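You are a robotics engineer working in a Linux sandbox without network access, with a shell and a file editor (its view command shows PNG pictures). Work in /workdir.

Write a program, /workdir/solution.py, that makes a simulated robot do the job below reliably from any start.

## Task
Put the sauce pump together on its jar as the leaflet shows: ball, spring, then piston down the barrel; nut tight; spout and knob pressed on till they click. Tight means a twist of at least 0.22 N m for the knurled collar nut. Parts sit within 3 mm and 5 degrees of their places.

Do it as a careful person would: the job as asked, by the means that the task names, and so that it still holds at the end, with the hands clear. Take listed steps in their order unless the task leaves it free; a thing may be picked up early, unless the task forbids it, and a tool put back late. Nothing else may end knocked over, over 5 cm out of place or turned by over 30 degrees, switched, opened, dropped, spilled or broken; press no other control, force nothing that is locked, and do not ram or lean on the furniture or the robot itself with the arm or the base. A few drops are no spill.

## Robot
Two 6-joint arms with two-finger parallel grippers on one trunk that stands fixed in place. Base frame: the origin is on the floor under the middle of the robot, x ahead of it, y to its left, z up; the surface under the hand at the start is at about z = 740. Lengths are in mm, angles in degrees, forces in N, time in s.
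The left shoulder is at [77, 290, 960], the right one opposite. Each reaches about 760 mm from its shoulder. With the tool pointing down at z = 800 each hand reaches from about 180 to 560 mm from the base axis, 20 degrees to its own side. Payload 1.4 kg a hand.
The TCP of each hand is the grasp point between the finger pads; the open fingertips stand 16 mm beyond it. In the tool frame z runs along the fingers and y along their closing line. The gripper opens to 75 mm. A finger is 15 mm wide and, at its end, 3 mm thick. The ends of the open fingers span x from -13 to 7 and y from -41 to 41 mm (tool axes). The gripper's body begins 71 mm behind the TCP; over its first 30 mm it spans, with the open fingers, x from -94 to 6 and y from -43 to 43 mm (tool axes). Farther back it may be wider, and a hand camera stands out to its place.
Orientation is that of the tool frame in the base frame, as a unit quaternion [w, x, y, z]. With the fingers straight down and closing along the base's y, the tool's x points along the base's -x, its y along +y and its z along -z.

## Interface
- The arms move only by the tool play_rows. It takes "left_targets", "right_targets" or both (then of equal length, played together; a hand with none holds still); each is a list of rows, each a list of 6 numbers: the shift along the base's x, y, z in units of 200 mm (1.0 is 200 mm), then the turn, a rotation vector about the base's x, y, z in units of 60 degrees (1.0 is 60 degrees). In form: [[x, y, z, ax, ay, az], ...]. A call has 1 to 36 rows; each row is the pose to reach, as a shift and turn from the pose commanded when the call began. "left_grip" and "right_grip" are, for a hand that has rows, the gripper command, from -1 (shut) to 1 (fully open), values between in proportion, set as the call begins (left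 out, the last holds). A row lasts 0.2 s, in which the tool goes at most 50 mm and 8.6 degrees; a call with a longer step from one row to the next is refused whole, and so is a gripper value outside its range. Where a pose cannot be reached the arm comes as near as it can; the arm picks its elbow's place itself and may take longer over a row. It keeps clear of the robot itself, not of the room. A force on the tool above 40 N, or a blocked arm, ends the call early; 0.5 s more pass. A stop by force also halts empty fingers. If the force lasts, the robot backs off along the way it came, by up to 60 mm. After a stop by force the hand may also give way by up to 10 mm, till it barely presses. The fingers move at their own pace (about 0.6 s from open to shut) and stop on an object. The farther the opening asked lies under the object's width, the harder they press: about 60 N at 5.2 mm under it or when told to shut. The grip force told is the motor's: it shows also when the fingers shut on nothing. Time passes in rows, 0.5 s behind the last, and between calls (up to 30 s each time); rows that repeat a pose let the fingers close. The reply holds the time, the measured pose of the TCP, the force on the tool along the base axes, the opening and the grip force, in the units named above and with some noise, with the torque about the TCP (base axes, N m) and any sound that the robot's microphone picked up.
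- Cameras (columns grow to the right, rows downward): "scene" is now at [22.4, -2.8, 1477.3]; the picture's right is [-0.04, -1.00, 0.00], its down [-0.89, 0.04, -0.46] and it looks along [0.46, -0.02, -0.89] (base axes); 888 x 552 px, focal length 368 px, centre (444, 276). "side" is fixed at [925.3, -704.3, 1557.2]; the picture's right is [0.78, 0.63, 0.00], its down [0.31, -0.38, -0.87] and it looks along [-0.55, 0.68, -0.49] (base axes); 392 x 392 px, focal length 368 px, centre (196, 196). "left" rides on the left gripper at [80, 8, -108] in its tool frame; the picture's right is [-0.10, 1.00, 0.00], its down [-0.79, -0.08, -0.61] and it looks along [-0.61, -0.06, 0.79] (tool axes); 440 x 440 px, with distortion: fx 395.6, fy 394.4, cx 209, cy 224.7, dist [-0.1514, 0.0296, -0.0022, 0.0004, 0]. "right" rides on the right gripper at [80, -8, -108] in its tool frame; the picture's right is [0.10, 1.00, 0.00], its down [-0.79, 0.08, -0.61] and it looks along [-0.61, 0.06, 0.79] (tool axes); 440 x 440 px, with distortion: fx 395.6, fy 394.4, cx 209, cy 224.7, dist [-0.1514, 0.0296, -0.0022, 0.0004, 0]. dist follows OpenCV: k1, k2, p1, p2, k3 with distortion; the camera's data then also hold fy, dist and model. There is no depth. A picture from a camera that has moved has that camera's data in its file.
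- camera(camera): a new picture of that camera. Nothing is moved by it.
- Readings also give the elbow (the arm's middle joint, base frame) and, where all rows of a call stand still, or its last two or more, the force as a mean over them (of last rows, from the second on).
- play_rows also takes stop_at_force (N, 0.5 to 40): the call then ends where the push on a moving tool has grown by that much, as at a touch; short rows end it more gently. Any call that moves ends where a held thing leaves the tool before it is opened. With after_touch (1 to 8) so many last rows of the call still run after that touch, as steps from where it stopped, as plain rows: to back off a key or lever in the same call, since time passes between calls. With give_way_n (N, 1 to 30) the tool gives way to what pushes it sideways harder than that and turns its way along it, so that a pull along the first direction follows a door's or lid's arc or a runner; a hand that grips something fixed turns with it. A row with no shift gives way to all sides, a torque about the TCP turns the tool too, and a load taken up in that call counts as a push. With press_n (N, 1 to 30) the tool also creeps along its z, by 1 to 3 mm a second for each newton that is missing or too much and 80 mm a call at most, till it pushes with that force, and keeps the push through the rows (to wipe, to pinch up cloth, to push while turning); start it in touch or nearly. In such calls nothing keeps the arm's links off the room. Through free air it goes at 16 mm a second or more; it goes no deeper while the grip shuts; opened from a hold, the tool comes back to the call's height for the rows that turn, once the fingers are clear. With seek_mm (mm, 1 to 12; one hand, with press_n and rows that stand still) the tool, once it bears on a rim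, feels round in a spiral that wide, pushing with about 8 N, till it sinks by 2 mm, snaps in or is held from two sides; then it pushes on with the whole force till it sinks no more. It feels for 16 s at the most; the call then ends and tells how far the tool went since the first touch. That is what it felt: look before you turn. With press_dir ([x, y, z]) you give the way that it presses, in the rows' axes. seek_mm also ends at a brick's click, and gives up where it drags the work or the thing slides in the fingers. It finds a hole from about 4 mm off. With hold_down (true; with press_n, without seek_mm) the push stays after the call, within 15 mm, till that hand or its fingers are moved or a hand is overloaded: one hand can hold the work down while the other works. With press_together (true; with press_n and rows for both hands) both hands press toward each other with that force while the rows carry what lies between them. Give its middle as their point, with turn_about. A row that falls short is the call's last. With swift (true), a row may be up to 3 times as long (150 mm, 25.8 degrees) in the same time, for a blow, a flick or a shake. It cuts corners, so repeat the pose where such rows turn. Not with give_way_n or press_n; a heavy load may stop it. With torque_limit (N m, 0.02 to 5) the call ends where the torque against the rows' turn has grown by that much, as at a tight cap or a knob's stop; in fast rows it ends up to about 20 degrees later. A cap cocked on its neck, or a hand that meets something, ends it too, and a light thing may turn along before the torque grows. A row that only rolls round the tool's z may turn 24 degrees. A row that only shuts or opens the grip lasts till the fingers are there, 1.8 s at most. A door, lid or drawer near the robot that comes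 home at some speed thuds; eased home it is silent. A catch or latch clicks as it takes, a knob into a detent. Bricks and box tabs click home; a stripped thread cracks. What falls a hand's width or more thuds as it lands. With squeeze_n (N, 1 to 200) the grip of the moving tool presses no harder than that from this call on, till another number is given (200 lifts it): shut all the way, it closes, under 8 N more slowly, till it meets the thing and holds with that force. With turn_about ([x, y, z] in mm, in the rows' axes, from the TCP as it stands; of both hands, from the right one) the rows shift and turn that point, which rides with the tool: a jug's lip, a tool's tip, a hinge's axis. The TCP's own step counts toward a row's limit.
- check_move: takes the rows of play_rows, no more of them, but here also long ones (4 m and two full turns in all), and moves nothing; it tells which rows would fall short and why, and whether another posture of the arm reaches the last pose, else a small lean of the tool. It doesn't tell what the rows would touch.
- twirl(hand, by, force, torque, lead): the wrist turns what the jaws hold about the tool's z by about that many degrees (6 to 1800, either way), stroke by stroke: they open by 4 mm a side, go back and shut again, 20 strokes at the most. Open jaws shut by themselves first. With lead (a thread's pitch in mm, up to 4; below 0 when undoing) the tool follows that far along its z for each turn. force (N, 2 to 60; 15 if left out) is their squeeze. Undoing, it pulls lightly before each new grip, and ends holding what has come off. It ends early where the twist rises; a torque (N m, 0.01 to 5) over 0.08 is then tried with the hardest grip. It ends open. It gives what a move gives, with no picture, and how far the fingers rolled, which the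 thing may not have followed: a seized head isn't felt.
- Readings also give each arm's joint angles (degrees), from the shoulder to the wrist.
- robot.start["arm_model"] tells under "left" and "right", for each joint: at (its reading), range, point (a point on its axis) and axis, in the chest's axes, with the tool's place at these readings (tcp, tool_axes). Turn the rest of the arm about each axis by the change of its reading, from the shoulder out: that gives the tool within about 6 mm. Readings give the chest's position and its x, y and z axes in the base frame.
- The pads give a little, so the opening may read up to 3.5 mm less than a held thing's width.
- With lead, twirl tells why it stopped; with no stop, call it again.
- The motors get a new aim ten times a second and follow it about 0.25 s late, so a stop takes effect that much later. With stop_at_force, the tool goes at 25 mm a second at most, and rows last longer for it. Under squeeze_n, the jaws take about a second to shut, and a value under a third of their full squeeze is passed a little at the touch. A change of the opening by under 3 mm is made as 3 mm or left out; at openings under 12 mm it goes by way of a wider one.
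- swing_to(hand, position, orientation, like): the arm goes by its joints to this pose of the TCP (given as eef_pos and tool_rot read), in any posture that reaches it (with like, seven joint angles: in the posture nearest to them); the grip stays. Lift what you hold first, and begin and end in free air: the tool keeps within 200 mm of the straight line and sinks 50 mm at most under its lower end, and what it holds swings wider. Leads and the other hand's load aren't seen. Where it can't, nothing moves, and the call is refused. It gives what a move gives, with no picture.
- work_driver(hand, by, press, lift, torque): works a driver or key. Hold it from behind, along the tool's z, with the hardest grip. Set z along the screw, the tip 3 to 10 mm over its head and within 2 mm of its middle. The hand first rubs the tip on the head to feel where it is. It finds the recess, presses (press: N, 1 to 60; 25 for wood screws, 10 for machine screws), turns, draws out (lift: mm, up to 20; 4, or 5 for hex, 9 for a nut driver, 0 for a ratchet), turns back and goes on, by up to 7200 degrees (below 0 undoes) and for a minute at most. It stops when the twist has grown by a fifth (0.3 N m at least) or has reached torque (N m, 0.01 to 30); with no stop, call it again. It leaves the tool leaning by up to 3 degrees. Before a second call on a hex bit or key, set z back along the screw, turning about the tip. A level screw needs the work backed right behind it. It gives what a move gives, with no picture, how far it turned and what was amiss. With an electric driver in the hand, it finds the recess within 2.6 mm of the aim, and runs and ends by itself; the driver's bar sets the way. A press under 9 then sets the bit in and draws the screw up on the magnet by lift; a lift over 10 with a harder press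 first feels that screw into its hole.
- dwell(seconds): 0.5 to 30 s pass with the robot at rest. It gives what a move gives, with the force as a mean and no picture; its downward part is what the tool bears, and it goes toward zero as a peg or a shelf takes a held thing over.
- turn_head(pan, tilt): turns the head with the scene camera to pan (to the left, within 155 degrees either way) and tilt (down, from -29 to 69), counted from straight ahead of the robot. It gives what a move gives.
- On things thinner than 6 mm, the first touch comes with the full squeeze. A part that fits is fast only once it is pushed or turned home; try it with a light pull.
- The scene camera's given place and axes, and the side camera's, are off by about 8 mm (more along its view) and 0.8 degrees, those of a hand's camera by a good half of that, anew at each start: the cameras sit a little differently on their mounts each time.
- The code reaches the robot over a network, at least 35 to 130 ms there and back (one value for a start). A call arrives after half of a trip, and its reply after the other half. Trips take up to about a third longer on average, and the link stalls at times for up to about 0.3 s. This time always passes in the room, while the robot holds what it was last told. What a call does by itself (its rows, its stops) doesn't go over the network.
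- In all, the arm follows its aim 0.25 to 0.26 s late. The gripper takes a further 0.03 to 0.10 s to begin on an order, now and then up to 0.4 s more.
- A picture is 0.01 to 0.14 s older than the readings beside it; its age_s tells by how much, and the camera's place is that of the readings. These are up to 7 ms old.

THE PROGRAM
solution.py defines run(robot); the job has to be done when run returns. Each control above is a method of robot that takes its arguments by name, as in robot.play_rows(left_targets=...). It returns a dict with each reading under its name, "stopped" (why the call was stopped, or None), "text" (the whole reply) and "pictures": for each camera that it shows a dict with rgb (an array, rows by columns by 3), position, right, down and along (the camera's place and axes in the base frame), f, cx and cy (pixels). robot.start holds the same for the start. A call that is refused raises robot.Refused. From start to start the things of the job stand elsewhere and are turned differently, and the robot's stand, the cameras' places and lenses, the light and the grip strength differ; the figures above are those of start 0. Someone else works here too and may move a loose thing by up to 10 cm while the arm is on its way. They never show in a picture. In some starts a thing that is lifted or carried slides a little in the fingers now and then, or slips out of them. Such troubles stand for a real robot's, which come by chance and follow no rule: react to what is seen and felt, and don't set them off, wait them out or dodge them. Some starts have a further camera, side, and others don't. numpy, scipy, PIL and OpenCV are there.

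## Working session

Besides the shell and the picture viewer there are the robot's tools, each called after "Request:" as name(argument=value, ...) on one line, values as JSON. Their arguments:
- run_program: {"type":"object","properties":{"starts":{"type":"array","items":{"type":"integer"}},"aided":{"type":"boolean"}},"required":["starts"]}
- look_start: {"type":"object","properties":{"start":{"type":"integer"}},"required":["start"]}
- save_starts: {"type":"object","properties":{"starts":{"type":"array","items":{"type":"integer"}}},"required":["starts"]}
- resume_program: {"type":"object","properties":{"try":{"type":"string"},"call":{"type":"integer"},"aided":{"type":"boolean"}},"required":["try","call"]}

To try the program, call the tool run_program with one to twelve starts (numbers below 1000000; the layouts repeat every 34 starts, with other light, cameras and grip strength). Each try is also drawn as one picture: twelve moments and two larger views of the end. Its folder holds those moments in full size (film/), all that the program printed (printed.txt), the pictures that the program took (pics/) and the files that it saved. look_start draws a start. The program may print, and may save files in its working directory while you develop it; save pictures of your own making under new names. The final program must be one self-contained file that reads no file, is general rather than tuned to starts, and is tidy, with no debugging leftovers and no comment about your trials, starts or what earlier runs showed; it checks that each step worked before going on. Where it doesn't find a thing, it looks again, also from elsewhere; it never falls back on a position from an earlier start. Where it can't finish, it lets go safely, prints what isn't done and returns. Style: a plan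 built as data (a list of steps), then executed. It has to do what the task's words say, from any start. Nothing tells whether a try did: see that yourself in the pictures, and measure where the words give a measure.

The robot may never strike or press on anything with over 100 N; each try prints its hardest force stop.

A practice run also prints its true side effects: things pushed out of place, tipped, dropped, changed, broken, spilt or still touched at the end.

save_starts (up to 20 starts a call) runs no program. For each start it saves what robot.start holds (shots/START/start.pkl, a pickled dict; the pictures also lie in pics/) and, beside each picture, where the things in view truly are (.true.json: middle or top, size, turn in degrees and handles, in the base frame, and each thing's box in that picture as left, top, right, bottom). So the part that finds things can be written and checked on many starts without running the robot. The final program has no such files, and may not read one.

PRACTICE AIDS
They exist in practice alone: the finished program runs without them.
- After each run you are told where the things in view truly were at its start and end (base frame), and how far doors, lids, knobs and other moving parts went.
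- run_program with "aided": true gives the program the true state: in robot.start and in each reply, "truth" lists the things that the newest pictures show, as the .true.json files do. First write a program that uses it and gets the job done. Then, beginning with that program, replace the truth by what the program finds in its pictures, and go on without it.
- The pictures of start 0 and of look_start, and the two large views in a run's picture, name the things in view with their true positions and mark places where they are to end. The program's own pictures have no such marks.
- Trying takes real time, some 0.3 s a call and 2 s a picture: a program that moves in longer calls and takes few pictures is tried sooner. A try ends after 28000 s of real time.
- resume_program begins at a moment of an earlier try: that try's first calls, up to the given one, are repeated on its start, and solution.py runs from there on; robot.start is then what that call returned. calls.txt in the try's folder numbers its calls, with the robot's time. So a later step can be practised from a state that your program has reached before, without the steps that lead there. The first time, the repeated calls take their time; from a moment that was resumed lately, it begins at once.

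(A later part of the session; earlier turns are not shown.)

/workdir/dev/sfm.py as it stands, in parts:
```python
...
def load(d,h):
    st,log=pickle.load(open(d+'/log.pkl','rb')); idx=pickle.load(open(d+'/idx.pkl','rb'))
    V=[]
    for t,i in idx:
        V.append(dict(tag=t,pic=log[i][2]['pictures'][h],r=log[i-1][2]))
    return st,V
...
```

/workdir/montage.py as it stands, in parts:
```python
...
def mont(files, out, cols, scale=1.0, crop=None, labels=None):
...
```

```bash
cd /workdir && cat src/d_vision.py src/e_belief.py dev/lib.py tr.py montage.py
```

```text
# ---------------------------------------------------------------- pictures

BOARD_RGB = np.array([88.0, 150.0, 92.0])
SPRING_PITCH = 6.5


def ramp(value, low, high):
    return np.clip((value - low) / (high - low), 0, 1)


def sample(image, uv):
    uv = np.ascontiguousarray(uv, np.float32)
    return cv2.remap(image, uv, None, cv2.INTER_LINEAR, borderMode=cv2.BORDER_REPLICATE)


def disk(diameter):
    size = int(diameter) // 2 * 2 + 1
    return cv2.getStructuringElement(cv2.MORPH_ELLIPSE, (size, size))


class Edges:
    """Colour gradients of an image, scaled by its brightness and less its grain."""

    def __init__(self, image):
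        image = cv2.GaussianBlur(image, (0, 0), 0.7)
        self.gx = cv2.Sobel(image, cv2.CV_32F, 1, 0, scale=0.125)
        self.gy = cv2.Sobel(image, cv2.CV_32F, 0, 1, scale=0.125)
        self.level = cv2.GaussianBlur(image.mean(-1), (0, 0), 2.5) + 25
        self.grain = 1.3 * np.median(np.sqrt(self.gx ** 2 + self.gy ** 2).mean(-1))
        self.maps = None

    def _across(self, gx, gy, nx, ny):
        return norm(gx * nx + gy * ny) - 0.6 * norm(gy * nx - gx * ny)

    def _strength(self, across, level):
        contrast = np.maximum(across - self.grain, 0) / level
        return contrast / (contrast + 0.035)

    def profiles(self, uv, normals, offsets):
        """Gradient and edge strength (0 to 1) along the normals through the points."""
        line = uv[:, None] + offsets[:, None] * normals[:, None]
        aside = normals[:, None, ::-1] * [1.5, -1.5]
        gx, gy = [sum(sample(g, line + k * aside) for k in (-1, 0, 1)) / 3 for g in (self.gx, self.gy)]
        across = self._across(gx, gy, normals[:, None, :1], normals[:, None, 1:])
        return across, self._strength(across, sample(self.level, uv[:, None]))

    def oriented(self):
        """Edge strength for eight directions of the normal."""
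        if self.maps is None:
            maps = [self._across(self.gx, self.gy, np.float32(np.cos(a)), np.float32(np.sin(a)))
                    for a in np.arange(8) * np.pi / 8]
            self.maps = np.stack([cv2.GaussianBlur(self._strength(m, self.level), (0, 0), 0.8)
                                  for m in maps])
        return self.maps


class Picture:
    """One camera picture with the maps that models are matched against."""

    def __init__(self, camera, data, gain):
        self.camera = camera
        self.rgb = np.asarray(data["rgb"], np.float32)
        self.size = np.array(self.rgb.shape[1::-1])
        self.focal = np.array([data["f"], data.get("fy", data["f"])], float)
        self.centre = np.array([data["cx"], data["cy"]], float) - 0.5
        self.lens = np.array(data.get("dist", np.zeros(5)), float)
        self.blocked = np.zeros(self.rgb.shape[:2], np.uint8)
        self.edges = Edges(self.rgb)
        self.gain = self._white_balance() if gain is None else gain
        self.colours = self._colours()
        self.wires = {}

    def _white_balance(self):
        """Channel gains that give the green board its usual colour."""
        r, g, b = np.moveaxis(self.rgb, -1, 0)
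        green = self.rgb[(g > 1.25 * r) & (g > 1.15 * b) & (g > 45)]
        if len(green) < 3000:
            return None
        green = green[green[:, 1] >= np.median(green[:, 1])]
        return (BOARD_RGB / np.median(green, 0)).astype(np.float32)

    def _colours(self):
        rgb = cv2.GaussianBlur(self.rgb, (0, 0), 0.8) * (1 if self.gain is None else self.gain)
        r, g, b = np.moveaxis(np.log(rgb + 6), -1, 0)
        red, blue, light = r - g, b - g, rgb.max(-1)
        green = ramp(-red, 0.2, 0.36) * ramp(-blue, 0.15, 0.3)
        wood = (ramp(red, 0.0, 0.08) * ramp(red, 0.5, 0.38) * ramp(red - blue, 0.3, 0.45)
                * ramp(blue, -0.85, -0.65) * ramp(light, 55, 80))
        grey = ramp(np.abs(red + 0.04), 0.36, 0.24) * ramp(np.abs(blue + 0.06), 0.36, 0.24)
        colours = {
            "green": green,
            "wood": wood,
            "yellow": ramp(-blue, 0.6, 0.85) * ramp(red, -0.25, -0.1) * ramp(red, 0.55, 0.4),
            "blue": ramp(blue - red, 0.3, 0.55) * ramp(blue, -0.15, 0.05),
            "brown": ramp(red, 0.25, 0.45) * ramp(light, 215, 170) * ramp(blue, -0.75, -0.55),
            "black": ramp(light, 100, 65) * (1 - green * ramp(light, 25, 45)) * ramp(red, 0.5, 0.3),
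            "white": grey * (1 - wood) * ramp(light, 50, 90),
        }
        colours["steel"] = (1 - np.maximum(green, wood)) * ramp(light, 25, 50)
        return colours

    def wire(self, depth):
        """Where fine dense texture fills the picture, as a spring's coils do at this depth."""
        pitch = int(round(SPRING_PITCH * self.focal[0] / depth))
        if pitch not in self.wires:
            e = self.edges
            contrast = np.sqrt(np.sum(e.gx ** 2 + e.gy ** 2, -1)) - 2 * e.grain
            dense = ramp(contrast / e.level, 0.02, 0.09).astype(np.float32) * (self.blocked == 0)
            dense = cv2.morphologyEx(dense, cv2.MORPH_CLOSE, disk(1.3 * pitch + 1))
            dense = cv2.morphologyEx(dense, cv2.MORPH_OPEN, disk(1.6 * pitch + 2))
            dense = cv2.erode(dense, disk(3))
            self.wires[pitch] = dense, Edges(np.dstack([100 + 100 * dense] * 3))
        return self.wires[pitch]

    def project(self, points):
        """Pixels of points given in the camera's frame."""
        xy = points[..., :2] / np.maximum(points[..., 2:], 5.0)
        r2 = np.minimum(np.sum(xy ** 2, -1, keepdims=True), 1.5)
        k1, k2, p1, p2, _ = self.lens
        bent = xy * (1 + k1 * r2 + k2 * r2 ** 2 + 2 * xy @ [[p2], [p1]]) + r2 * [p2, p1]
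        return bent * self.focal + self.centre

    def ray(self, uv):
        """Directions, in the camera's frame, through pixels."""
        rays = np.concatenate([(uv - self.centre) / self.focal, np.ones_like(uv[..., :1])], -1)
        for _ in range(5):
            rays[..., :2] += (uv - self.project(rays * 100)) / self.focal
        return rays

    def shows(self, uv, border=3):
        inside = np.all((uv >= border) & (uv < self.size - border - 1), -1)
        ij = np.clip(np.rint(uv).astype(int), 0, self.size - 1)
        return inside & (self.blocked[ij[..., 1], ij[..., 0]] == 0)

    def block(self, points, grow):
        """Marks the hull of points (camera frame) as hidden behind the robot."""
        if (points[:, 2] > 10).all():
            hull = cv2.convexHull(np.rint(np.clip(self.project(points), -3e3, 3e3)).astype(np.int32))
            cv2.fillConvexPoly(self.blocked, hull, 1)
            cv2.polylines(self.blocked, [hull], True, 1, 2 * grow + 1)


class View:
    """A shape as a picture should show it, at the pose T in the camera's frame."""

    def __init__(self, picture, shape, T, others=()):
        self.picture, self.shape, self.T = picture, shape, T
        self.depth = max(place_of(T, shape.middle)[2], 40.0)
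        eye = inverse(T)[:3, 3]
        spacing = min(max(4 * self.depth / picture.focal[0], shape.size / 28), shape.spacing)
        rows = np.vstack([solid.outline(eye, spacing) for solid in shape.solids])
        facing = np.sum(shape.normals * unit(eye - shape.points), -1) > 0.25
        facing = np.flatnonzero(facing)[::max(1, facing.sum() // 120)]
        points = np.vstack([rows[:, :3], shape.points[facing]])
        own = ~shape.hides(points, eye)
        seen = own & (carry(T, points)[:, 2] > 20)
        for other, other_T in others:
            relative = inverse(other_T) @ T
            some = np.flatnonzero(seen)
            seen[some] = ~other.hides(carry(relative, points[some]), place_of(relative, eye), -0.6)
        self.whole = rows[own[:len(rows)], 9].sum() + 1e-6
        self.rows, self.skin = rows[seen[:len(rows)]], facing[seen[len(rows):]]
        self.wiry = shape.solids[0].colour == "wire"

    def edges(self):
        return self.picture.wire(self.depth)[1] if self.wiry else self.picture.edges

    def colour(self, name):
        return self.picture.wire(self.depth)[0] if name == "wire" else self.picture.colours[name]

    def lines(self, T):
        """Camera-frame points, pixels and outward pixel normals of the edges at pose T."""
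        points = carry(T, self.rows[:, :3])
        uv = self.picture.project(points)
        along, outward = [self.picture.project(points + 0.2 * self.rows[:, k:k + 3] @ T[:3, :3].T) - uv
                          for k in (3, 6)]
        normals = unit(along[:, ::-1] * [1, -1])
        return points, uv, normals * np.where(np.sum(normals * outward, -1) < 0, -1, 1)[:, None]

    def share(self):
        """How much of the outline is in sight."""
        return self.rows[self.picture.shows(self.lines(self.T)[1]), 9].sum() / self.whole

    def scores(self, shifts, T=None):
        """How well edges and colours agree (0 to 1 each) for pixel shifts of the model."""
        T, picture = self.T if T is None else T, self.picture
        shifts = np.asarray(shifts, int)

        def mean_of(maps, layers, uv, weights, unseen):
            ij = np.rint(uv).astype(int)[None] + shifts[:, None]
            shown = picture.shows(ij) * weights
            ij = np.clip(ij, 0, picture.size - 1)
            total = (maps[layers, ij[..., 1], ij[..., 0]] * shown).sum(1)
            missing = 0.25 * (weights.sum() - shown.sum(1)) + 1
            return (total + unseen * missing) / (shown.sum(1) + missing)

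        _, uv, normals = self.lines(T)
        step = 1 if len(shifts) == 1 else max(1, len(uv) // 110)
        layers = np.rint(heading(normals) / 22.5).astype(int) % 8
        edge = mean_of(self.edges().oriented(), layers[::step], uv[::step], self.rows[::step, 9], 0.1)
        if len(self.skin) == 0:
            return edge, 0 * edge
        names, layers = np.unique(self.shape.colours[self.skin], return_inverse=True)
        inner = picture.project(carry(T, self.shape.points[self.skin]))
        weights = np.array([COLOUR_WEIGHT.get(name, 1.0) for name in names])[layers]
        colour = mean_of(np.stack([self.colour(n) for n in names]), layers, inner, weights, 0.1)
        return edge, colour

    def jacobian(self, T):
        """Pixels along the edges' normals for each unit of a nudge to T."""
        points, uv, normals = self.lines(T)
        scaled = normals * self.picture.focal / points[:, 2:]
        pull = np.c_[scaled, -np.sum(scaled * points[:, :2], -1) / points[:, 2]]
        return np.c_[pull, np.cross(points - T[:3, 3], pull) * RAD], uv, normals


COLOUR_WEIGHT = {"steel": 0.35}


@dataclass
class Fit:
    T: np.ndarray            # the pose found, in the camera's frame
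    information: np.ndarray  # what the edges tell about a nudge to it
    matched: float           # share of the edges in sight that were found
    colour: float
    surprise: float          # squared Mahalanobis distance from the expected pose
    share: float

    @property
    def merit(self):
        return self.matched + 0.6 * self.colour - 0.006 * self.surprise


def refine(view, T, expected, spread, widths):
    """Moves the model from T onto the nearest edges, held by the prior (expected, spread)."""
    stiffness = np.zeros((7, 7))
    stiffness[:6, :6] = np.linalg.inv(spread)
    stiffness[6, 6] = 1 / (0.8 if view.wiry else 0.3) ** 2
    swell, offsets = 0.0, np.arange(-9, 9.1, 0.5)
    for width in widths:
        J, uv, normals = view.jacobian(T)
        J = np.c_[J, view.rows[:, 10]]
        across, strength = view.edges().profiles(uv, normals, offsets)
        left, middle, right = across[:, :-2], across[:, 1:-1], across[:, 2:]
        peak = (middle > left) & (middle >= right)
        places = offsets[1:-1] + 0.25 * (right - left) / np.maximum(2 * middle - left - right, 1e-6) * peak
        quality = peak * strength[:, 1:-1] ** 2
        base = view.rows[:, 9] * view.picture.shows(uv)
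        scale = min(1.0, 45 / max(base.sum(), 1)) / (1.0 if view.wiry else 0.55) ** 2
        off = np.r_[difference(T, expected), swell]
        step = np.zeros(7)
        for _ in range(4):
            misses = places - (J @ step + swell * J[:, 6])[:, None]
            odds = quality * np.exp(-0.5 * (misses / width) ** 2)
            found = odds.sum(1) / (odds.sum(1) + 0.04)
            miss = (odds * misses).sum(1) / (odds.sum(1) + 1e-9)
            weighted = J.T * base * found * scale
            step += np.linalg.solve(weighted @ J + stiffness, weighted @ miss - stiffness @ (off + step))
        T, swell = nudged(T, step[:6]), swell + step[6]
    full = weighted @ J
    information = full[:6, :6] - np.outer(full[:6, 6], full[6, :6]) / (full[6, 6] + stiffness[6, 6])
    off = difference(T, expected)
    return Fit(T, information, float(base @ found / (base.sum() + 2)),
               float(view.scores([[0, 0]], T)[1][0]), float(off @ stiffness[:6, :6] @ off),
               float(base.sum() / view.whole))


def fit_shape(picture, shape, expected, spread, others=()):
    """Finds a shape near its expected pose (camera frame); None if too little is in sight."""
    view = View(picture, shape, expected, others)
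    if len(view.rows) < 10:
        return None
    anchor = view.rows[picture.shows(view.lines(expected)[1], -40), :3]
    if len(anchor) < 10:
        return None
    # The prior splits into what shifts the whole outline and what changes its form.
    centre = place_of(expected, anchor.mean(0))
    to_pixels = np.c_[np.eye(2), -centre[:2] / centre[2]] * picture.focal[0] / centre[2]
    S = to_pixels @ np.c_[np.eye(3), -skew(centre - expected[:3, 3]) * RAD]
    shift_spread = S @ spread @ S.T
    lift = spread @ S.T @ np.linalg.inv(shift_spread)
    rest = spread - lift @ S @ spread
    J = view.jacobian(expected)[0]
    blur = np.sqrt(np.mean(np.sum(J @ rest * J, -1)))
    sigma = np.minimum(np.sqrt(np.diag(shift_spread)), 35)
    stride = 1 if sigma.max() < 4 else 2
    shifts = np.array(list(itertools.product(
        *[stride * np.arange(-n, n + 1) for n in (3.3 * sigma / stride + 2).astype(int)])))
    unlikely = np.sum(shifts @ np.linalg.inv(shift_spread + np.eye(2)) * shifts, -1)
    shifts, unlikely = shifts[unlikely < 14], unlikely[unlikely < 14]
    values, vectors = np.linalg.eigh(rest)
    draws = np.random.RandomState(0).randn(int(np.clip(3 * (blur - 1), 0, 14)), 6)
    draws = draws * np.sqrt(np.maximum(values, 0)) @ vectors.T
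    starts = []
    for draw in np.vstack([np.zeros(6), draws]):
        edge, colour = view.scores(shifts, nudged(expected, draw))
        score = edge + 0.5 * colour - 0.004 * unlikely
        for _ in range(1 if len(draws) else 2):
            best = score.argmax()
            starts.append((score[best], nudged(expected, draw + lift @ shifts[best])))
            score = np.where(norm(shifts - shifts[best]) < 4, -1, score)
    starts.sort(key=lambda start: -start[0])
    starts = [T for score, T in starts[:5] if score > starts[0][0] - 0.12]
    widths = (3.5, 2.5, 1.6, 1.0) if blur > 1.2 else (1.6, 1.0)
    best = max((refine(view, T, expected, spread, widths) for T in starts), key=lambda fit: fit.merit)
    view = View(picture, shape, best.T, others)
    if len(view.rows) < 10:
        return None
    return refine(view, best.T, expected, spread, (1.2, 0.9, 0.8))


# ---------------------------------------------------------------- the estimate

MOUNT_TURN = {"left": [-28.46, -31.36, 91.77], "right": [-30.575, -27.726, 81.12]}
JOINT_OFFSETS = np.array([0.4, 0.5, 0.6, 3.0, 2.2, 1.3])
FLEX = np.array([0.0, 0.04, 0.04, 0.5, 0.8, 0.0])           # degrees per N m
FLEX_SPREAD = np.array([0.0, 0.025, 0.03, 0.3, 0.5, 0.0])
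BACKLASH = np.array([0.14, 0.0, 0.0, 0.0, 0.02, 0.06])
PLAY = np.array([0.07, 0.04, 0.05, 0.09, 0.1, 0.1])
FIT_NOISE = np.diag(np.square([0.12] * 3 + [0.08] * 3))


def spread_of(xy, z, tilt, spin):
    return np.diag(np.square([xy, xy, z, tilt, tilt, spin]).astype(float))


def moved_to(origin, point):
    """Restates a nudge about origin as one about point."""
    return np.block([[np.eye(3), -skew(point - origin) * RAD], [np.zeros((3, 3)), np.eye(3)]])


def in_axes(R):
    """Restates a nudge given in the axes R in their parent's axes."""
    return np.kron(np.eye(2), R)


class Belief:
    """Kalman filter over blocks of six numbers: joint errors, camera mounts, things' poses.

    A thing's pose is given in the base frame, or in a tool's frame while a hand has it.
    """

    def __init__(self, start):
        self.keys, self.value, self.holder = [], {}, {}
        self.P = np.zeros((0, 0))
        self.motors, self.links, self.nominal_mount = {}, {}, {}
        for hand in BASES:
            tool = reading_pose(start, hand)
            self.motors[hand] = self.links[hand] = solve(hand, tool)[0]
            camera = inverse(tool) @ camera_pose(start["pictures"][hand])
            self.nominal_mount[hand] = pose(rot(MOUNT_TURN[hand]), camera[:3, 3])
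            self.put((hand, "offset"), np.zeros(6), np.diag(JOINT_OFFSETS ** 2))
            self.put((hand, "flex"), FLEX.copy(), np.diag(FLEX_SPREAD ** 2))
            self.put((hand, "play"), np.zeros(6), np.diag(PLAY ** 2))
            self.put(hand, self.nominal_mount[hand], spread_of(3.5, 3.5, 0.45, 0.45), holder=hand)
            self.put(hand + " fingers", pose(), spread_of(0.15, 0.15, 0.05, 0.05), holder=hand)

    def span(self, key):
        i = 6 * self.keys.index(key)
        return slice(i, i + 6)

    def put(self, key, value, spread, holder=None, follows=None):
        """Sets a block afresh; its error is follows @ (the state's error) plus spread."""
        if key not in self.keys:
            self.keys.append(key)
            self.P = np.pad(self.P, (0, 6))
        H = np.zeros((6, len(self.P)))
        if follows is not None:
            H[:, :follows.shape[1]] = follows
        rows, own = H @ self.P, H @ self.P @ H.T + spread
        s = self.span(key)
        self.P[s], self.P[:, s] = rows, rows.T
        self.P[s, s] = own
        self.value[key], self.holder[key] = value, holder

    def loosen(self, key, spread):
        s = self.span(key)
        self.P[s, s] += spread

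    def follow(self, hand, tool_reading, via=()):
        """Takes in a new reading of an arm that went by way of the motor angles via."""
        motors = solve(hand, tool_reading)[0]
        for q in [*via, motors]:
            self.links[hand] = np.clip(self.links[hand], q - BACKLASH, q + BACKLASH)
        keep = np.exp(-np.abs(motors - self.motors[hand]).sum() / 40)
        self.motors[hand] = motors
        follows = np.zeros((6, len(self.P)))
        follows[:, self.span((hand, "play"))] = keep * np.eye(6)
        self.put((hand, "play"), keep * self.value[hand, "play"],
                 (1 - keep ** 2) * np.diag(PLAY ** 2), follows=follows)

    def joint_error(self, hand, q):
        return (self.value[hand, "offset"] + self.value[hand, "play"]
                + self.value[hand, "flex"] * gravity_torques(hand, q))

    def joints(self, hand):
        return self.links[hand] + self.joint_error(hand, self.links[hand])

    def tool(self, hand):
        return forward(hand, self.joints(hand))

    def where(self, key):
        holder = self.holder[key]
        return self.value[key] if holder is None else self.tool(holder) @ self.value[key]

    def arm_jacobian(self, hand, point):
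        points, axes, _ = chain(hand, self.joints(hand))
        J = np.vstack([np.cross(axes, point - points).T * RAD, axes.T])
        H = np.zeros((6, len(self.P)))
        H[:, self.span((hand, "offset"))] = H[:, self.span((hand, "play"))] = J
        H[:, self.span((hand, "flex"))] = J * gravity_torques(hand, self.links[hand])
        return H

    def jacobian(self, key, point):
        """How the state's error nudges a thing, in base axes and about point."""
        holder = self.holder[key]
        H = np.zeros((6, len(self.P))) if holder is None else self.arm_jacobian(holder, point)
        axes = np.eye(3) if holder is None else self.tool(holder)[:3, :3]
        H[:, self.span(key)] = moved_to(self.where(key)[:3, 3], point) @ in_axes(axes)
        return H

    def relative(self, key, frame):
        """A thing's pose in the frame of another, and how the state's error nudges it there."""
        T, F = self.where(key), self.where(frame)
        H = in_axes(F[:3, :3].T) @ (self.jacobian(key, T[:3, 3]) - self.jacobian(frame, T[:3, 3]))
        return inverse(F) @ T, H

    def place(self, key, T, spread, parent=None, holder=None):
        """Believes a thing to be at T (base frame), as sure as its parent is, plus spread."""
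        H = np.zeros((6, len(self.P))) if parent is None else self.jacobian(parent, T[:3, 3])
        if holder is not None:
            tool = self.tool(holder)
            axes = in_axes(tool[:3, :3].T)
            H = axes @ (H - self.arm_jacobian(holder, T[:3, 3]))
            T, spread = inverse(tool) @ T, axes @ spread @ axes.T
        self.put(key, T, spread, holder, H)

    def forget(self, key):
        self.value.pop(key, None)

    def update(self, H, shift, information, noise):
        """A fit moved the quantity H @ state by shift, from a prior widened by noise."""
        S = H @ self.P @ H.T + noise
        gain = self.P @ H.T @ np.linalg.inv(S)
        after = np.linalg.inv(np.linalg.inv(S) + information)
        self.P -= gain @ (S - after) @ gain.T
        self.P = (self.P + self.P.T) / 2
        for key, delta in zip(self.keys, (gain @ shift).reshape(-1, 6)):
            if key in self.value:
                value = self.value[key]
                self.value[key] = value + delta if value.ndim == 1 else nudged(value, delta)


import glob,pickle,sys,time
sys.path.insert(0,'/workdir')
_src=''.join(open(f).read() for f in sorted(glob.glob('/workdir/src/*.py')))
open('/tmp/all_src.py','w').write(_src)
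exec(compile(_src,'/tmp/all_src.py','exec'))
from tr import truth
from montage import mont
np.set_printoptions(precision=2,suppress=True,linewidth=170)
def tpose(n,t):
    """pose of an upright thing from truth"""
    c=np.array(t['centre'],float); y=t['yaw']
    if n=='spout':
        R=about(2,y-90.); return pose(R,[*(c-R@[42,0,0])[:2],760])
    if n=='board': return pose(about(2,y+90.),[c[0],c[1],750])
    if n=='leaflet':
        R=about(2,y+90.); return pose(R,[*(c-R@[95,0,0])[:2],740])
    return pose(about(2,y-90. if n in('jar','lid') else 0.),[c[0],c[1],t['foot_top_z'][0]])
def overlay(pic,items,scale=3,crop=None,gamma=.75):
    im=cv2.resize((255*(pic.rgb/255)**gamma).astype(np.uint8),None,fx=scale,fy=scale,interpolation=cv2.INTER_CUBIC)
    b=cv2.resize(pic.blocked,None,fx=scale,fy=scale,interpolation=cv2.INTER_NEAREST); im[(b>0)&(cv2.erode(b,np.ones((3,3)))==0)]=(0,255,255)
    for view,col in items:
        if len(view.rows)==0: continue
        uv=view.lines(view.T)[1]
        for u in uv[pic.shows(uv)]: cv2.circle(im,tuple(np.rint((u+.5)*scale-.5).astype(int).tolist()),1,col,-1)
    if crop is not None:
        (u,v),r=crop; im=cv2.getRectSubPix(im,(int(2*r*scale),)*2,((u+.5)*scale,(v+.5)*scale))
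    return im if pic.camera=='scene' else np.ascontiguousarray(im[::-1,::-1])
import json,pickle,glob
import numpy as np
SH={'sauce pump jar':'jar','pump lid':'lid','pump barrel':'barrel','steel valve ball':'ball','pump spring':'spring','pump piston':'piston','yellow guide bush':'bush','knurled collar nut':'nut','pump spout':'spout','brown pump knob':'knob','green pump board':'board','sauce pump leaflet':'leaflet'}
def truth(i):
    T={}
    for f in glob.glob(f'/workdir/shots/{i}/pics/*.true.json'):
        for t in json.load(open(f))['things']: T[SH.get(t['name'],t['name'])]=t
    return T
import sys
from PIL import Image, ImageDraw
def mont(files, out, cols, scale=1.0, crop=None, labels=None):
    ims=[]
    for i,f in enumerate(files):
        im=Image.open(f).convert('RGB') if isinstance(f,str) else Image.fromarray(f)
        if crop: im=im.crop(crop)
        if scale!=1: im=im.resize((int(im.width*scale),int(im.height*scale)),Image.LANCZOS)
        d=ImageDraw.Draw(im); d.text((3,3),str(labels[i]) if labels else (f[-28:] if isinstance(f,str) else str(i)),fill=(255,255,0))
        ims.append(im)
    w=max(i.width for i in ims);h=max(i.height for i in ims)
    rows=(len(ims)+cols-1)//cols
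    M=Image.new('RGB',(w*cols,h*rows))
    for k,im in enumerate(ims): M.paste(im,((k%cols)*w,(k//cols)*h))
    M.save(out)
```

```bash
cd /workdir && cat dev/base.py dev/p4.py && cat shots/0/pics/000_scene.true.json | head -60; ls shots/0/pics; cat shots/0/pics/000_scene.json
```

```text
import numpy as np, cv2, pickle, time
from scipy.spatial.transform import Rotation as Rot
np.set_printoptions(precision=2,suppress=True,linewidth=170)
DOWN=np.array([[-1.,0,0],[0,1,0],[0,0,-1]])
def rv(v): return Rot.from_rotvec(np.radians(np.asarray(v,float))).as_matrix()
def tov(R): return np.degrees(Rot.from_matrix(R).as_rotvec())
def q2R(q): return Rot.from_quat([q[1],q[2],q[3],q[0]]).as_matrix()
def R2q(R):
    q=Rot.from_matrix(R).as_quat(); return [float(q[3]),float(q[0]),float(q[1]),float(q[2])]
class B:
    def __init__(s,robot):
        s.robot=robot; s.r=robot.start; s.log=[]; s.n=0
        s.cmd={h:s.pose(h) for h in('left','right')}
    def pose(s,h): return np.array(s.r[h+'_eef_pos'],float),q2R(s.r[h+'_tool_rot'])
    def call(s,name,**k):
        t=time.time(); r=getattr(s.robot,name)(**k)
        if name not in('check_move',):
            s.r={**s.r,**r}
        s.log.append((name,k,r)); s.dt=time.time()-t
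        return r
    def go(s,h,p,R=None,step=40,astep=8,hold=0,grip=None,**k):
        p0,R0=s.cmd[h]; p=np.array(p,float); R=R0 if R is None else R
        d=p-p0; w=tov(R@R0.T)
        n=int(max(1,np.ceil(np.linalg.norm(d)/step),np.ceil(np.linalg.norm(w)/astep)))
        rows=[list(d*i/n/200)+list(w*i/n/60) for i in range(1,n+1)]; rows+= [rows[-1]]*hold
        rows=[[float(x) for x in r] for r in rows]
        k[h+'_targets']=rows
        if grip is not None: k[h+'_grip']=grip
        r=s.call('play_rows',**k); s.cmd[h]=(p,R)
        return r
    def show(s,h,tag=''):
        p,R=s.pose(h); c,Rc=s.cmd[h]; r=s.r
        print(tag,'t',r['time_s'],'p',p,'err',p-c,'rot',tov(R@Rc.T),'F',r[h+'_ft_force'],'gap',r[h+'_finger_gap'],r[h+'_finger_force'],'q',r[h+'_joint angles'],r['stopped'],'%.1fs'%s.dt)
    def pic(s,c):
        r=s.call('camera',camera=c); return r['pictures'][c]
    def save(s,name='log.pkl'):
        pickle.dump((s.robot.start,s.log),open(name,'wb'))
class Kin:
    def __init__(s,start,h):
        m=start['arm_model'][h]; J=[0,1,3,4,5,6]
        s.at=np.array(m['at'])[J]; s.rng=np.array(m['range'])[J]
        A=np.array(start['chest axes']).T; o=np.array(start['chest position'])
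        s.pt=np.array(m['point'])[J]@A.T+o; ax=np.array(m['axis'])[J]@A.T; s.ax=ax/np.linalg.norm(ax,axis=1)[:,None]
        s.p0=A@np.array(m['tcp'])+o; u,_,v=np.linalg.svd(A@np.array(m['tool_axes']).T); s.R0=u@v
    def fk(s,q,jac=False):
        R=np.eye(3); t=np.zeros(3); ax=[];pt=[]
        for a,p,d in zip(s.ax,s.pt,np.radians(q-s.at)):
            ax.append(R@a); pt.append(R@p+t)
            M=cv2.Rodrigues(a*d)[0]; t=t+R@(p-M@p); R=R@M
        P=R@s.p0+t; R=R@s.R0
        if not jac: return P,R
        ax=np.array(ax); pt=np.array(pt)
        return P,R,np.vstack([np.cross(ax,P-pt).T*np.pi/180,ax.T])
    def ik(s,p,R,q=None):
        q=s.at.copy() if q is None else np.array(q,float)
        for i in range(60):
            P,Q,J=s.fk(q,True); e=np.r_[p-P,3*tov(R@Q.T)]
            if np.abs(e).max()<0.02: break
            J=J*np.array([1,1,1,3,3,3])[:,None]
            d=np.linalg.solve(J.T@J+0.02*np.eye(6),J.T@e); d*=min(1,20/np.abs(d).max())
            q=np.clip(q+d,s.rng[:,0]+1,s.rng[:,1]-1)
        return q,np.linalg.norm(e)
def q6(r,h): return np.array(r[h+'_joint angles'])[[0,1,3,4,5,6]]
SHORT={'sauce pump jar':'jar','pump lid':'lid','pump barrel':'barrel','steel valve ball':'ball','pump spring':'spring','pump piston':'piston','yellow guide bush':'bush','knurled collar nut':'nut','pump spout':'spout','brown pump knob':'knob','green pump board':'board','sauce pump leaflet':'leaflet'}
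def truth(r,T=None):
    T={} if T is None else T
    for t in r.get('truth',[]): T[SHORT.get(t['name'],t['name'])]=t
    return T
BASE={'left':np.array([60,300.]),'right':np.array([60,-300.])}
def azim(h,p): return np.degrees(np.arctan2(p[1]-BASE[h][1],p[0]-BASE[h][0]))
def toolR(yaw,lean): return rv([0,0,yaw])@rv([0,-lean,0])@DOWN
def short(r): return [l for l in r['text'].split('\n') if not l.startswith(('left_','right_','chest','time','head','left joints','right joints','stops so far'))]
def goq(b,K,h,q,hold=1,**k):
    """joint-space move"""
    p0,R0=b.cmd[h]; q0,e=K.ik(p0,R0,q6(b.r,h))
    P=[K.fk(q0+(q-q0)*t) for t in np.linspace(0,1,21)]
    n=int(np.ceil(20*max(max(np.linalg.norm(a[0]-c[0])/45,np.linalg.norm(tov(a[1]@c[1].T))/8) for a,c in zip(P,P[1:]))))
    n=max(n,1)
    P=[K.fk(q0+(q-q0)*i/n) for i in range(1,n+1)]; P+=[P[-1]]*hold
    while P:
        c,P=P[:36],P[36:]; p0,R0=b.cmd[h]
        r=b.call('play_rows',**{h+'_targets':[[float(x) for x in np.r_[(p-p0)/200,tov(R@R0.T)/60]] for p,R in c]},**k)
        b.cmd[h]=c[-1]
        if short(r) or r['stopped']:
            print('SHORT',short(r),r['stopped']); b.cmd[h]=b.pose(h); return False
    return True
def travel(b,K,h,p,R,zs=935):
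    q1,e=K.ik(np.array(p,float),R)
    if e>.5: return False
    def lift(q):
        p,R=K.fk(q)
        if p[2]>=zs: return q
        p=p.copy(); p[2]=zs
        for i in range(40):
            q2,e=K.ik(p,R,q)
            if e<.5: return q2
            p[:2]+=(BASE[h]-p[:2])*.015
        return q
    q0=K.ik(*b.cmd[h],q6(b.r,h))[0]
    return goq(b,K,h,lift(q0),0) and goq(b,K,h,lift(q1),0) and goq(b,K,h,q1,2)
def run(robot):
    b=B(robot); K={h:Kin(robot.start,h) for h in BASE}
    T=truth(robot.start); idx=[]
    def snap(n,h):
        b.pic(h); truth(b.r,T); idx.append((n,h,len(b.log)-1))
    for h in BASE:
      for g in (1,.5,0,-.5,-1,1):
        b.go(h,b.cmd[h][0],grip=g,hold=5); snap('gap',h)
    for n in ['jar','spring','ball','lid','barrel','bush','piston','nut','knob','spout']:
        if n not in T: print('no',n); continue
        c=np.array(T[n]['centre']); h='left' if n in('lid','ball','spring','jar','barrel','bush') else 'right'
        if n=='piston': travel(b,K['left'],'left',[260,420,990],toolR(30,0))
        top=T[n]['foot_top_z'][1]
        if n=='jar': c[2]=860
        for yaw,lean in ((0,-12),(0,10),(0,28),(65,10),(-65,10)):
            R=toolR(azim(h,c)+yaw,lean); al=R@np.array([-.6,0,.8])
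            for d in range(30,200,5):
                p=c-al*d; cam=p+R@[80,0,-108]
                if p[2]-16>top+3 and p[2]>790 and cam[2]>(905 if min(np.linalg.norm(x[:2]-T[m]['centre'][:2]) for x in(p,cam) for m in('jar','barrel','piston') if m!=n)<150 else 800) and (p[2]>893 or np.linalg.norm(p[:2]-T['jar']['centre'][:2])>185): break
            if travel(b,K[h],h,p,R): snap(n,h)
            else: print('unreach',n,yaw,lean)
    pickle.dump((idx,T),open('idx.pkl','wb'))
    b.save()
{"time_s": 0.0, "things": [{"name": "sauce pump jar", "centre": [465.0, -15.0, 810.0], "size": [100.0, 130.0, 120.0], "yaw": -85.0, "tilt": 0, "foot_top_z": [750.0, 870.0], "box": [415, 191, 472, 277]}, {"name": "pump lid", "centre": [518.0, 331.0, 766.0], "size": [104.0, 134.0, 32.0], "yaw": 149.0, "tilt": 0, "foot_top_z": [750.0, 782.0], "box": [255, 206, 310, 261]}, {"name": "pump barrel", "centre": [362.0, 383.0, 805.0], "size": [42.0, 42.0, 110.0], "yaw": 107.0, "tilt": 0, "foot_top_z": [750.0, 860.0], "box": [220, 264, 265, 303]}, {"name": "steel valve ball", "centre": [308.0, 215.0, 772.0], "size": [15.0, 15.0, 15.0], "yaw": -90.0, "tilt": 0, "foot_top_z": [765.0, 780.0], "box": [328, 310, 336, 318]}, {"name": "pump spring", "centre": [249.0, 255.0, 782.0], "size": [23.0, 22.0, 64.0], "yaw": 58.0, "tilt": 0, "foot_top_z": [750.0, 814.0], "box": [295, 331, 318, 352]}, {"name": "pump piston", "centre": [512.0, 127.0, 793.0], "size": [24.0, 24.0, 87.0], "yaw": 74.0, "tilt": 0, "foot_top_z": [750.0, 837.0]}, {"name": "yellow guide bush", "centre": [426.0, -142.0, 762.0], "size": [41.0, 41.0, 24.0], "yaw": 41.0, "tilt": 0, "foot_top_z": [750.0, 774.0], "box": [491, 252, 510, 269]}, {"name": "knurled collar nut", "centre": [269.0, -189.0, 765.0], "size": [56.0, 56.0, 31.0], "yaw": -61.0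, "tilt": 0, "foot_top_z": [750.0, 781.0], "box": [518, 310, 549, 342]}, {"name": "pump spout", "centre": [440.0, -269.0, 779.0], "size": [26.0, 110.0, 40.0], "yaw": -70.0, "tilt": 0, "foot_top_z": [758.0, 799.0], "box": [542, 226, 572, 273]}, {"name": "brown pump knob", "centre": [257.0, -352.0, 760.0], "size": [36.0, 36.0, 20.0], "yaw": -46.0, "tilt": 0, "foot_top_z": [750.0, 770.0], "box": [603, 320, 624, 340]}, {"name": "green pump board", "centre": [389.0, 55.0, 759.0], "size": [840.0, 300.0, 38.0], "yaw": -90.0, "tilt": 0, "foot_top_z": [740.0, 778.0], "box": [201, 218, 615, 358]}]}000_left.json
000_left.png
000_left.true.json
000_right.json
000_right.png
000_right.true.json
000_scene.json
000_scene.png
000_scene.true.json
000_side.json
000_side.png
000_side.true.json
{"position": [22.4, -2.8, 1477.3], "right": [-0.0409, -0.9992, 0.0], "down": [-0.8873, 0.0363, -0.4597], "along": [0.4594, -0.0188, -0.8881], "f": 368.3, "cx": 444.0, "cy": 276.0, "age_s": 0.033}
```

View /workdir/start0/pics/000_scene.png

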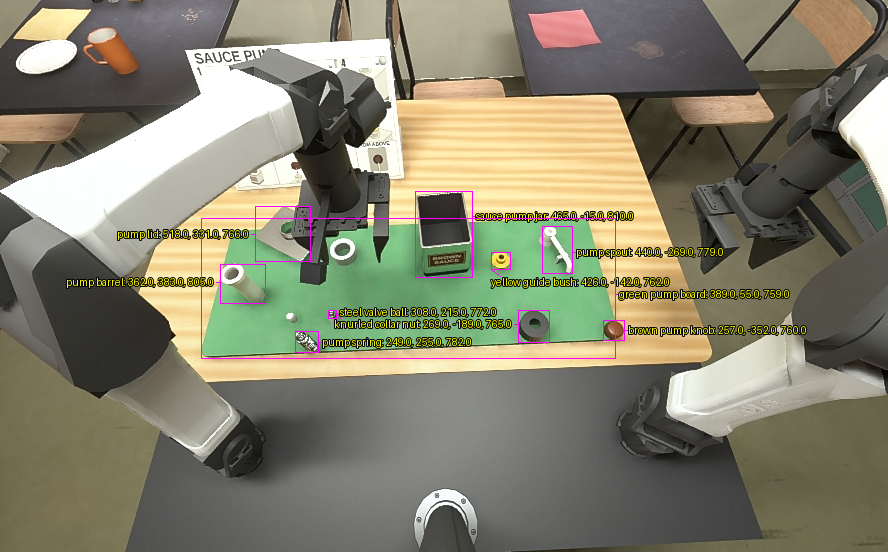

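```bash
cd /workdir && cat > /tmp/a.py <<'E'
exec(open('dev/lib.py').read())
st,log=pickle.load(open('runs/008_start2/log.pkl','rb')); idx,T=pickle.load(open('runs/008_start2/idx.pkl','rb'))
print(len(idx),[(n,h[0],i) for n,h,i in idx])
ims=[np.ascontiguousarray(log[i][2]['pictures'][h]['rgb'][::-1,::-1]) for n,h,i in idx[:6]]
mont(ims,'v/a.png',3,1.3,labels=range(6))
print({k:v for k,v in log[idx[0][2]][2]['pictures']['left'].items() if k!='rgb'})
print([ (log[i-1][2][h+'_finger_gap']) for n,h,i in idx[:12]])
E
python3 /tmp/a.py
```

```text
51 [('gap', 'l', 1), ('gap', 'l', 3), ('gap', 'l', 5), ('gap', 'l', 7), ('gap', 'l', 9), ('gap', 'l', 11), ('gap', 'r', 13), ('gap', 'r', 15), ('gap', 'r', 17), ('gap', 'r', 19), ('gap', 'r', 21), ('gap', 'r', 23), ('jar', 'l', 27), ('jar', 'l', 31), ('jar', 'l', 35), ('jar', 'l', 39), ('jar', 'l', 43), ('spring', 'l', 47), ('spring', 'l', 51), ('spring', 'l', 57), ('spring', 'l', 61), ('ball', 'l', 65), ('ball', 'l', 72), ('ball', 'l', 76), ('lid', 'l', 80), ('lid', 'l', 84), ('lid', 'l', 88), ('lid', 'l', 92), ('lid', 'l', 96), ('bush', 'l', 107), ('bush', 'l', 111), ('bush', 'l', 115), ('bush', 'l', 119), ('bush', 'l', 123), ('piston', 'r', 130), ('piston', 'r', 134), ('piston', 'r', 138), ('piston', 'r', 142), ('nut', 'r', 146), ('nut', 'r', 150), ('nut', 'r', 156), ('nut', 'r', 160), ('knob', 'r', 164), ('knob', 'r', 168), ('knob', 'r', 175), ('knob', 'r', 179), ('spout', 'r', 183), ('spout', 'r', 187), ('spout', 'r', 191), ('spout', 'r', 195), ('spout', 'r', 199)]
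{'position': array([ 244.3,  367.2, 1106.3]), 'right': array([ 0.1 ,  0.99, -0.  ]), 'down': array([ 0.79, -0.08,  0.61]), 'along': array([ 0.61, -0.07, -0.79]), 'f': 395.6, 'cx': 209.0, 'cy': 224.7, 'fy': 394.4, 'dist': array([-0.15,  0.03, -0.  ,  0.  ,  0.  ]), 'model': 'radial', 'age_s': 0.044}
[74.9, 55.9, 38.0, 19.0, 0.0, 74.9, 74.9, 55.9, 38.0, 19.0, 0.0, 74.9]
```

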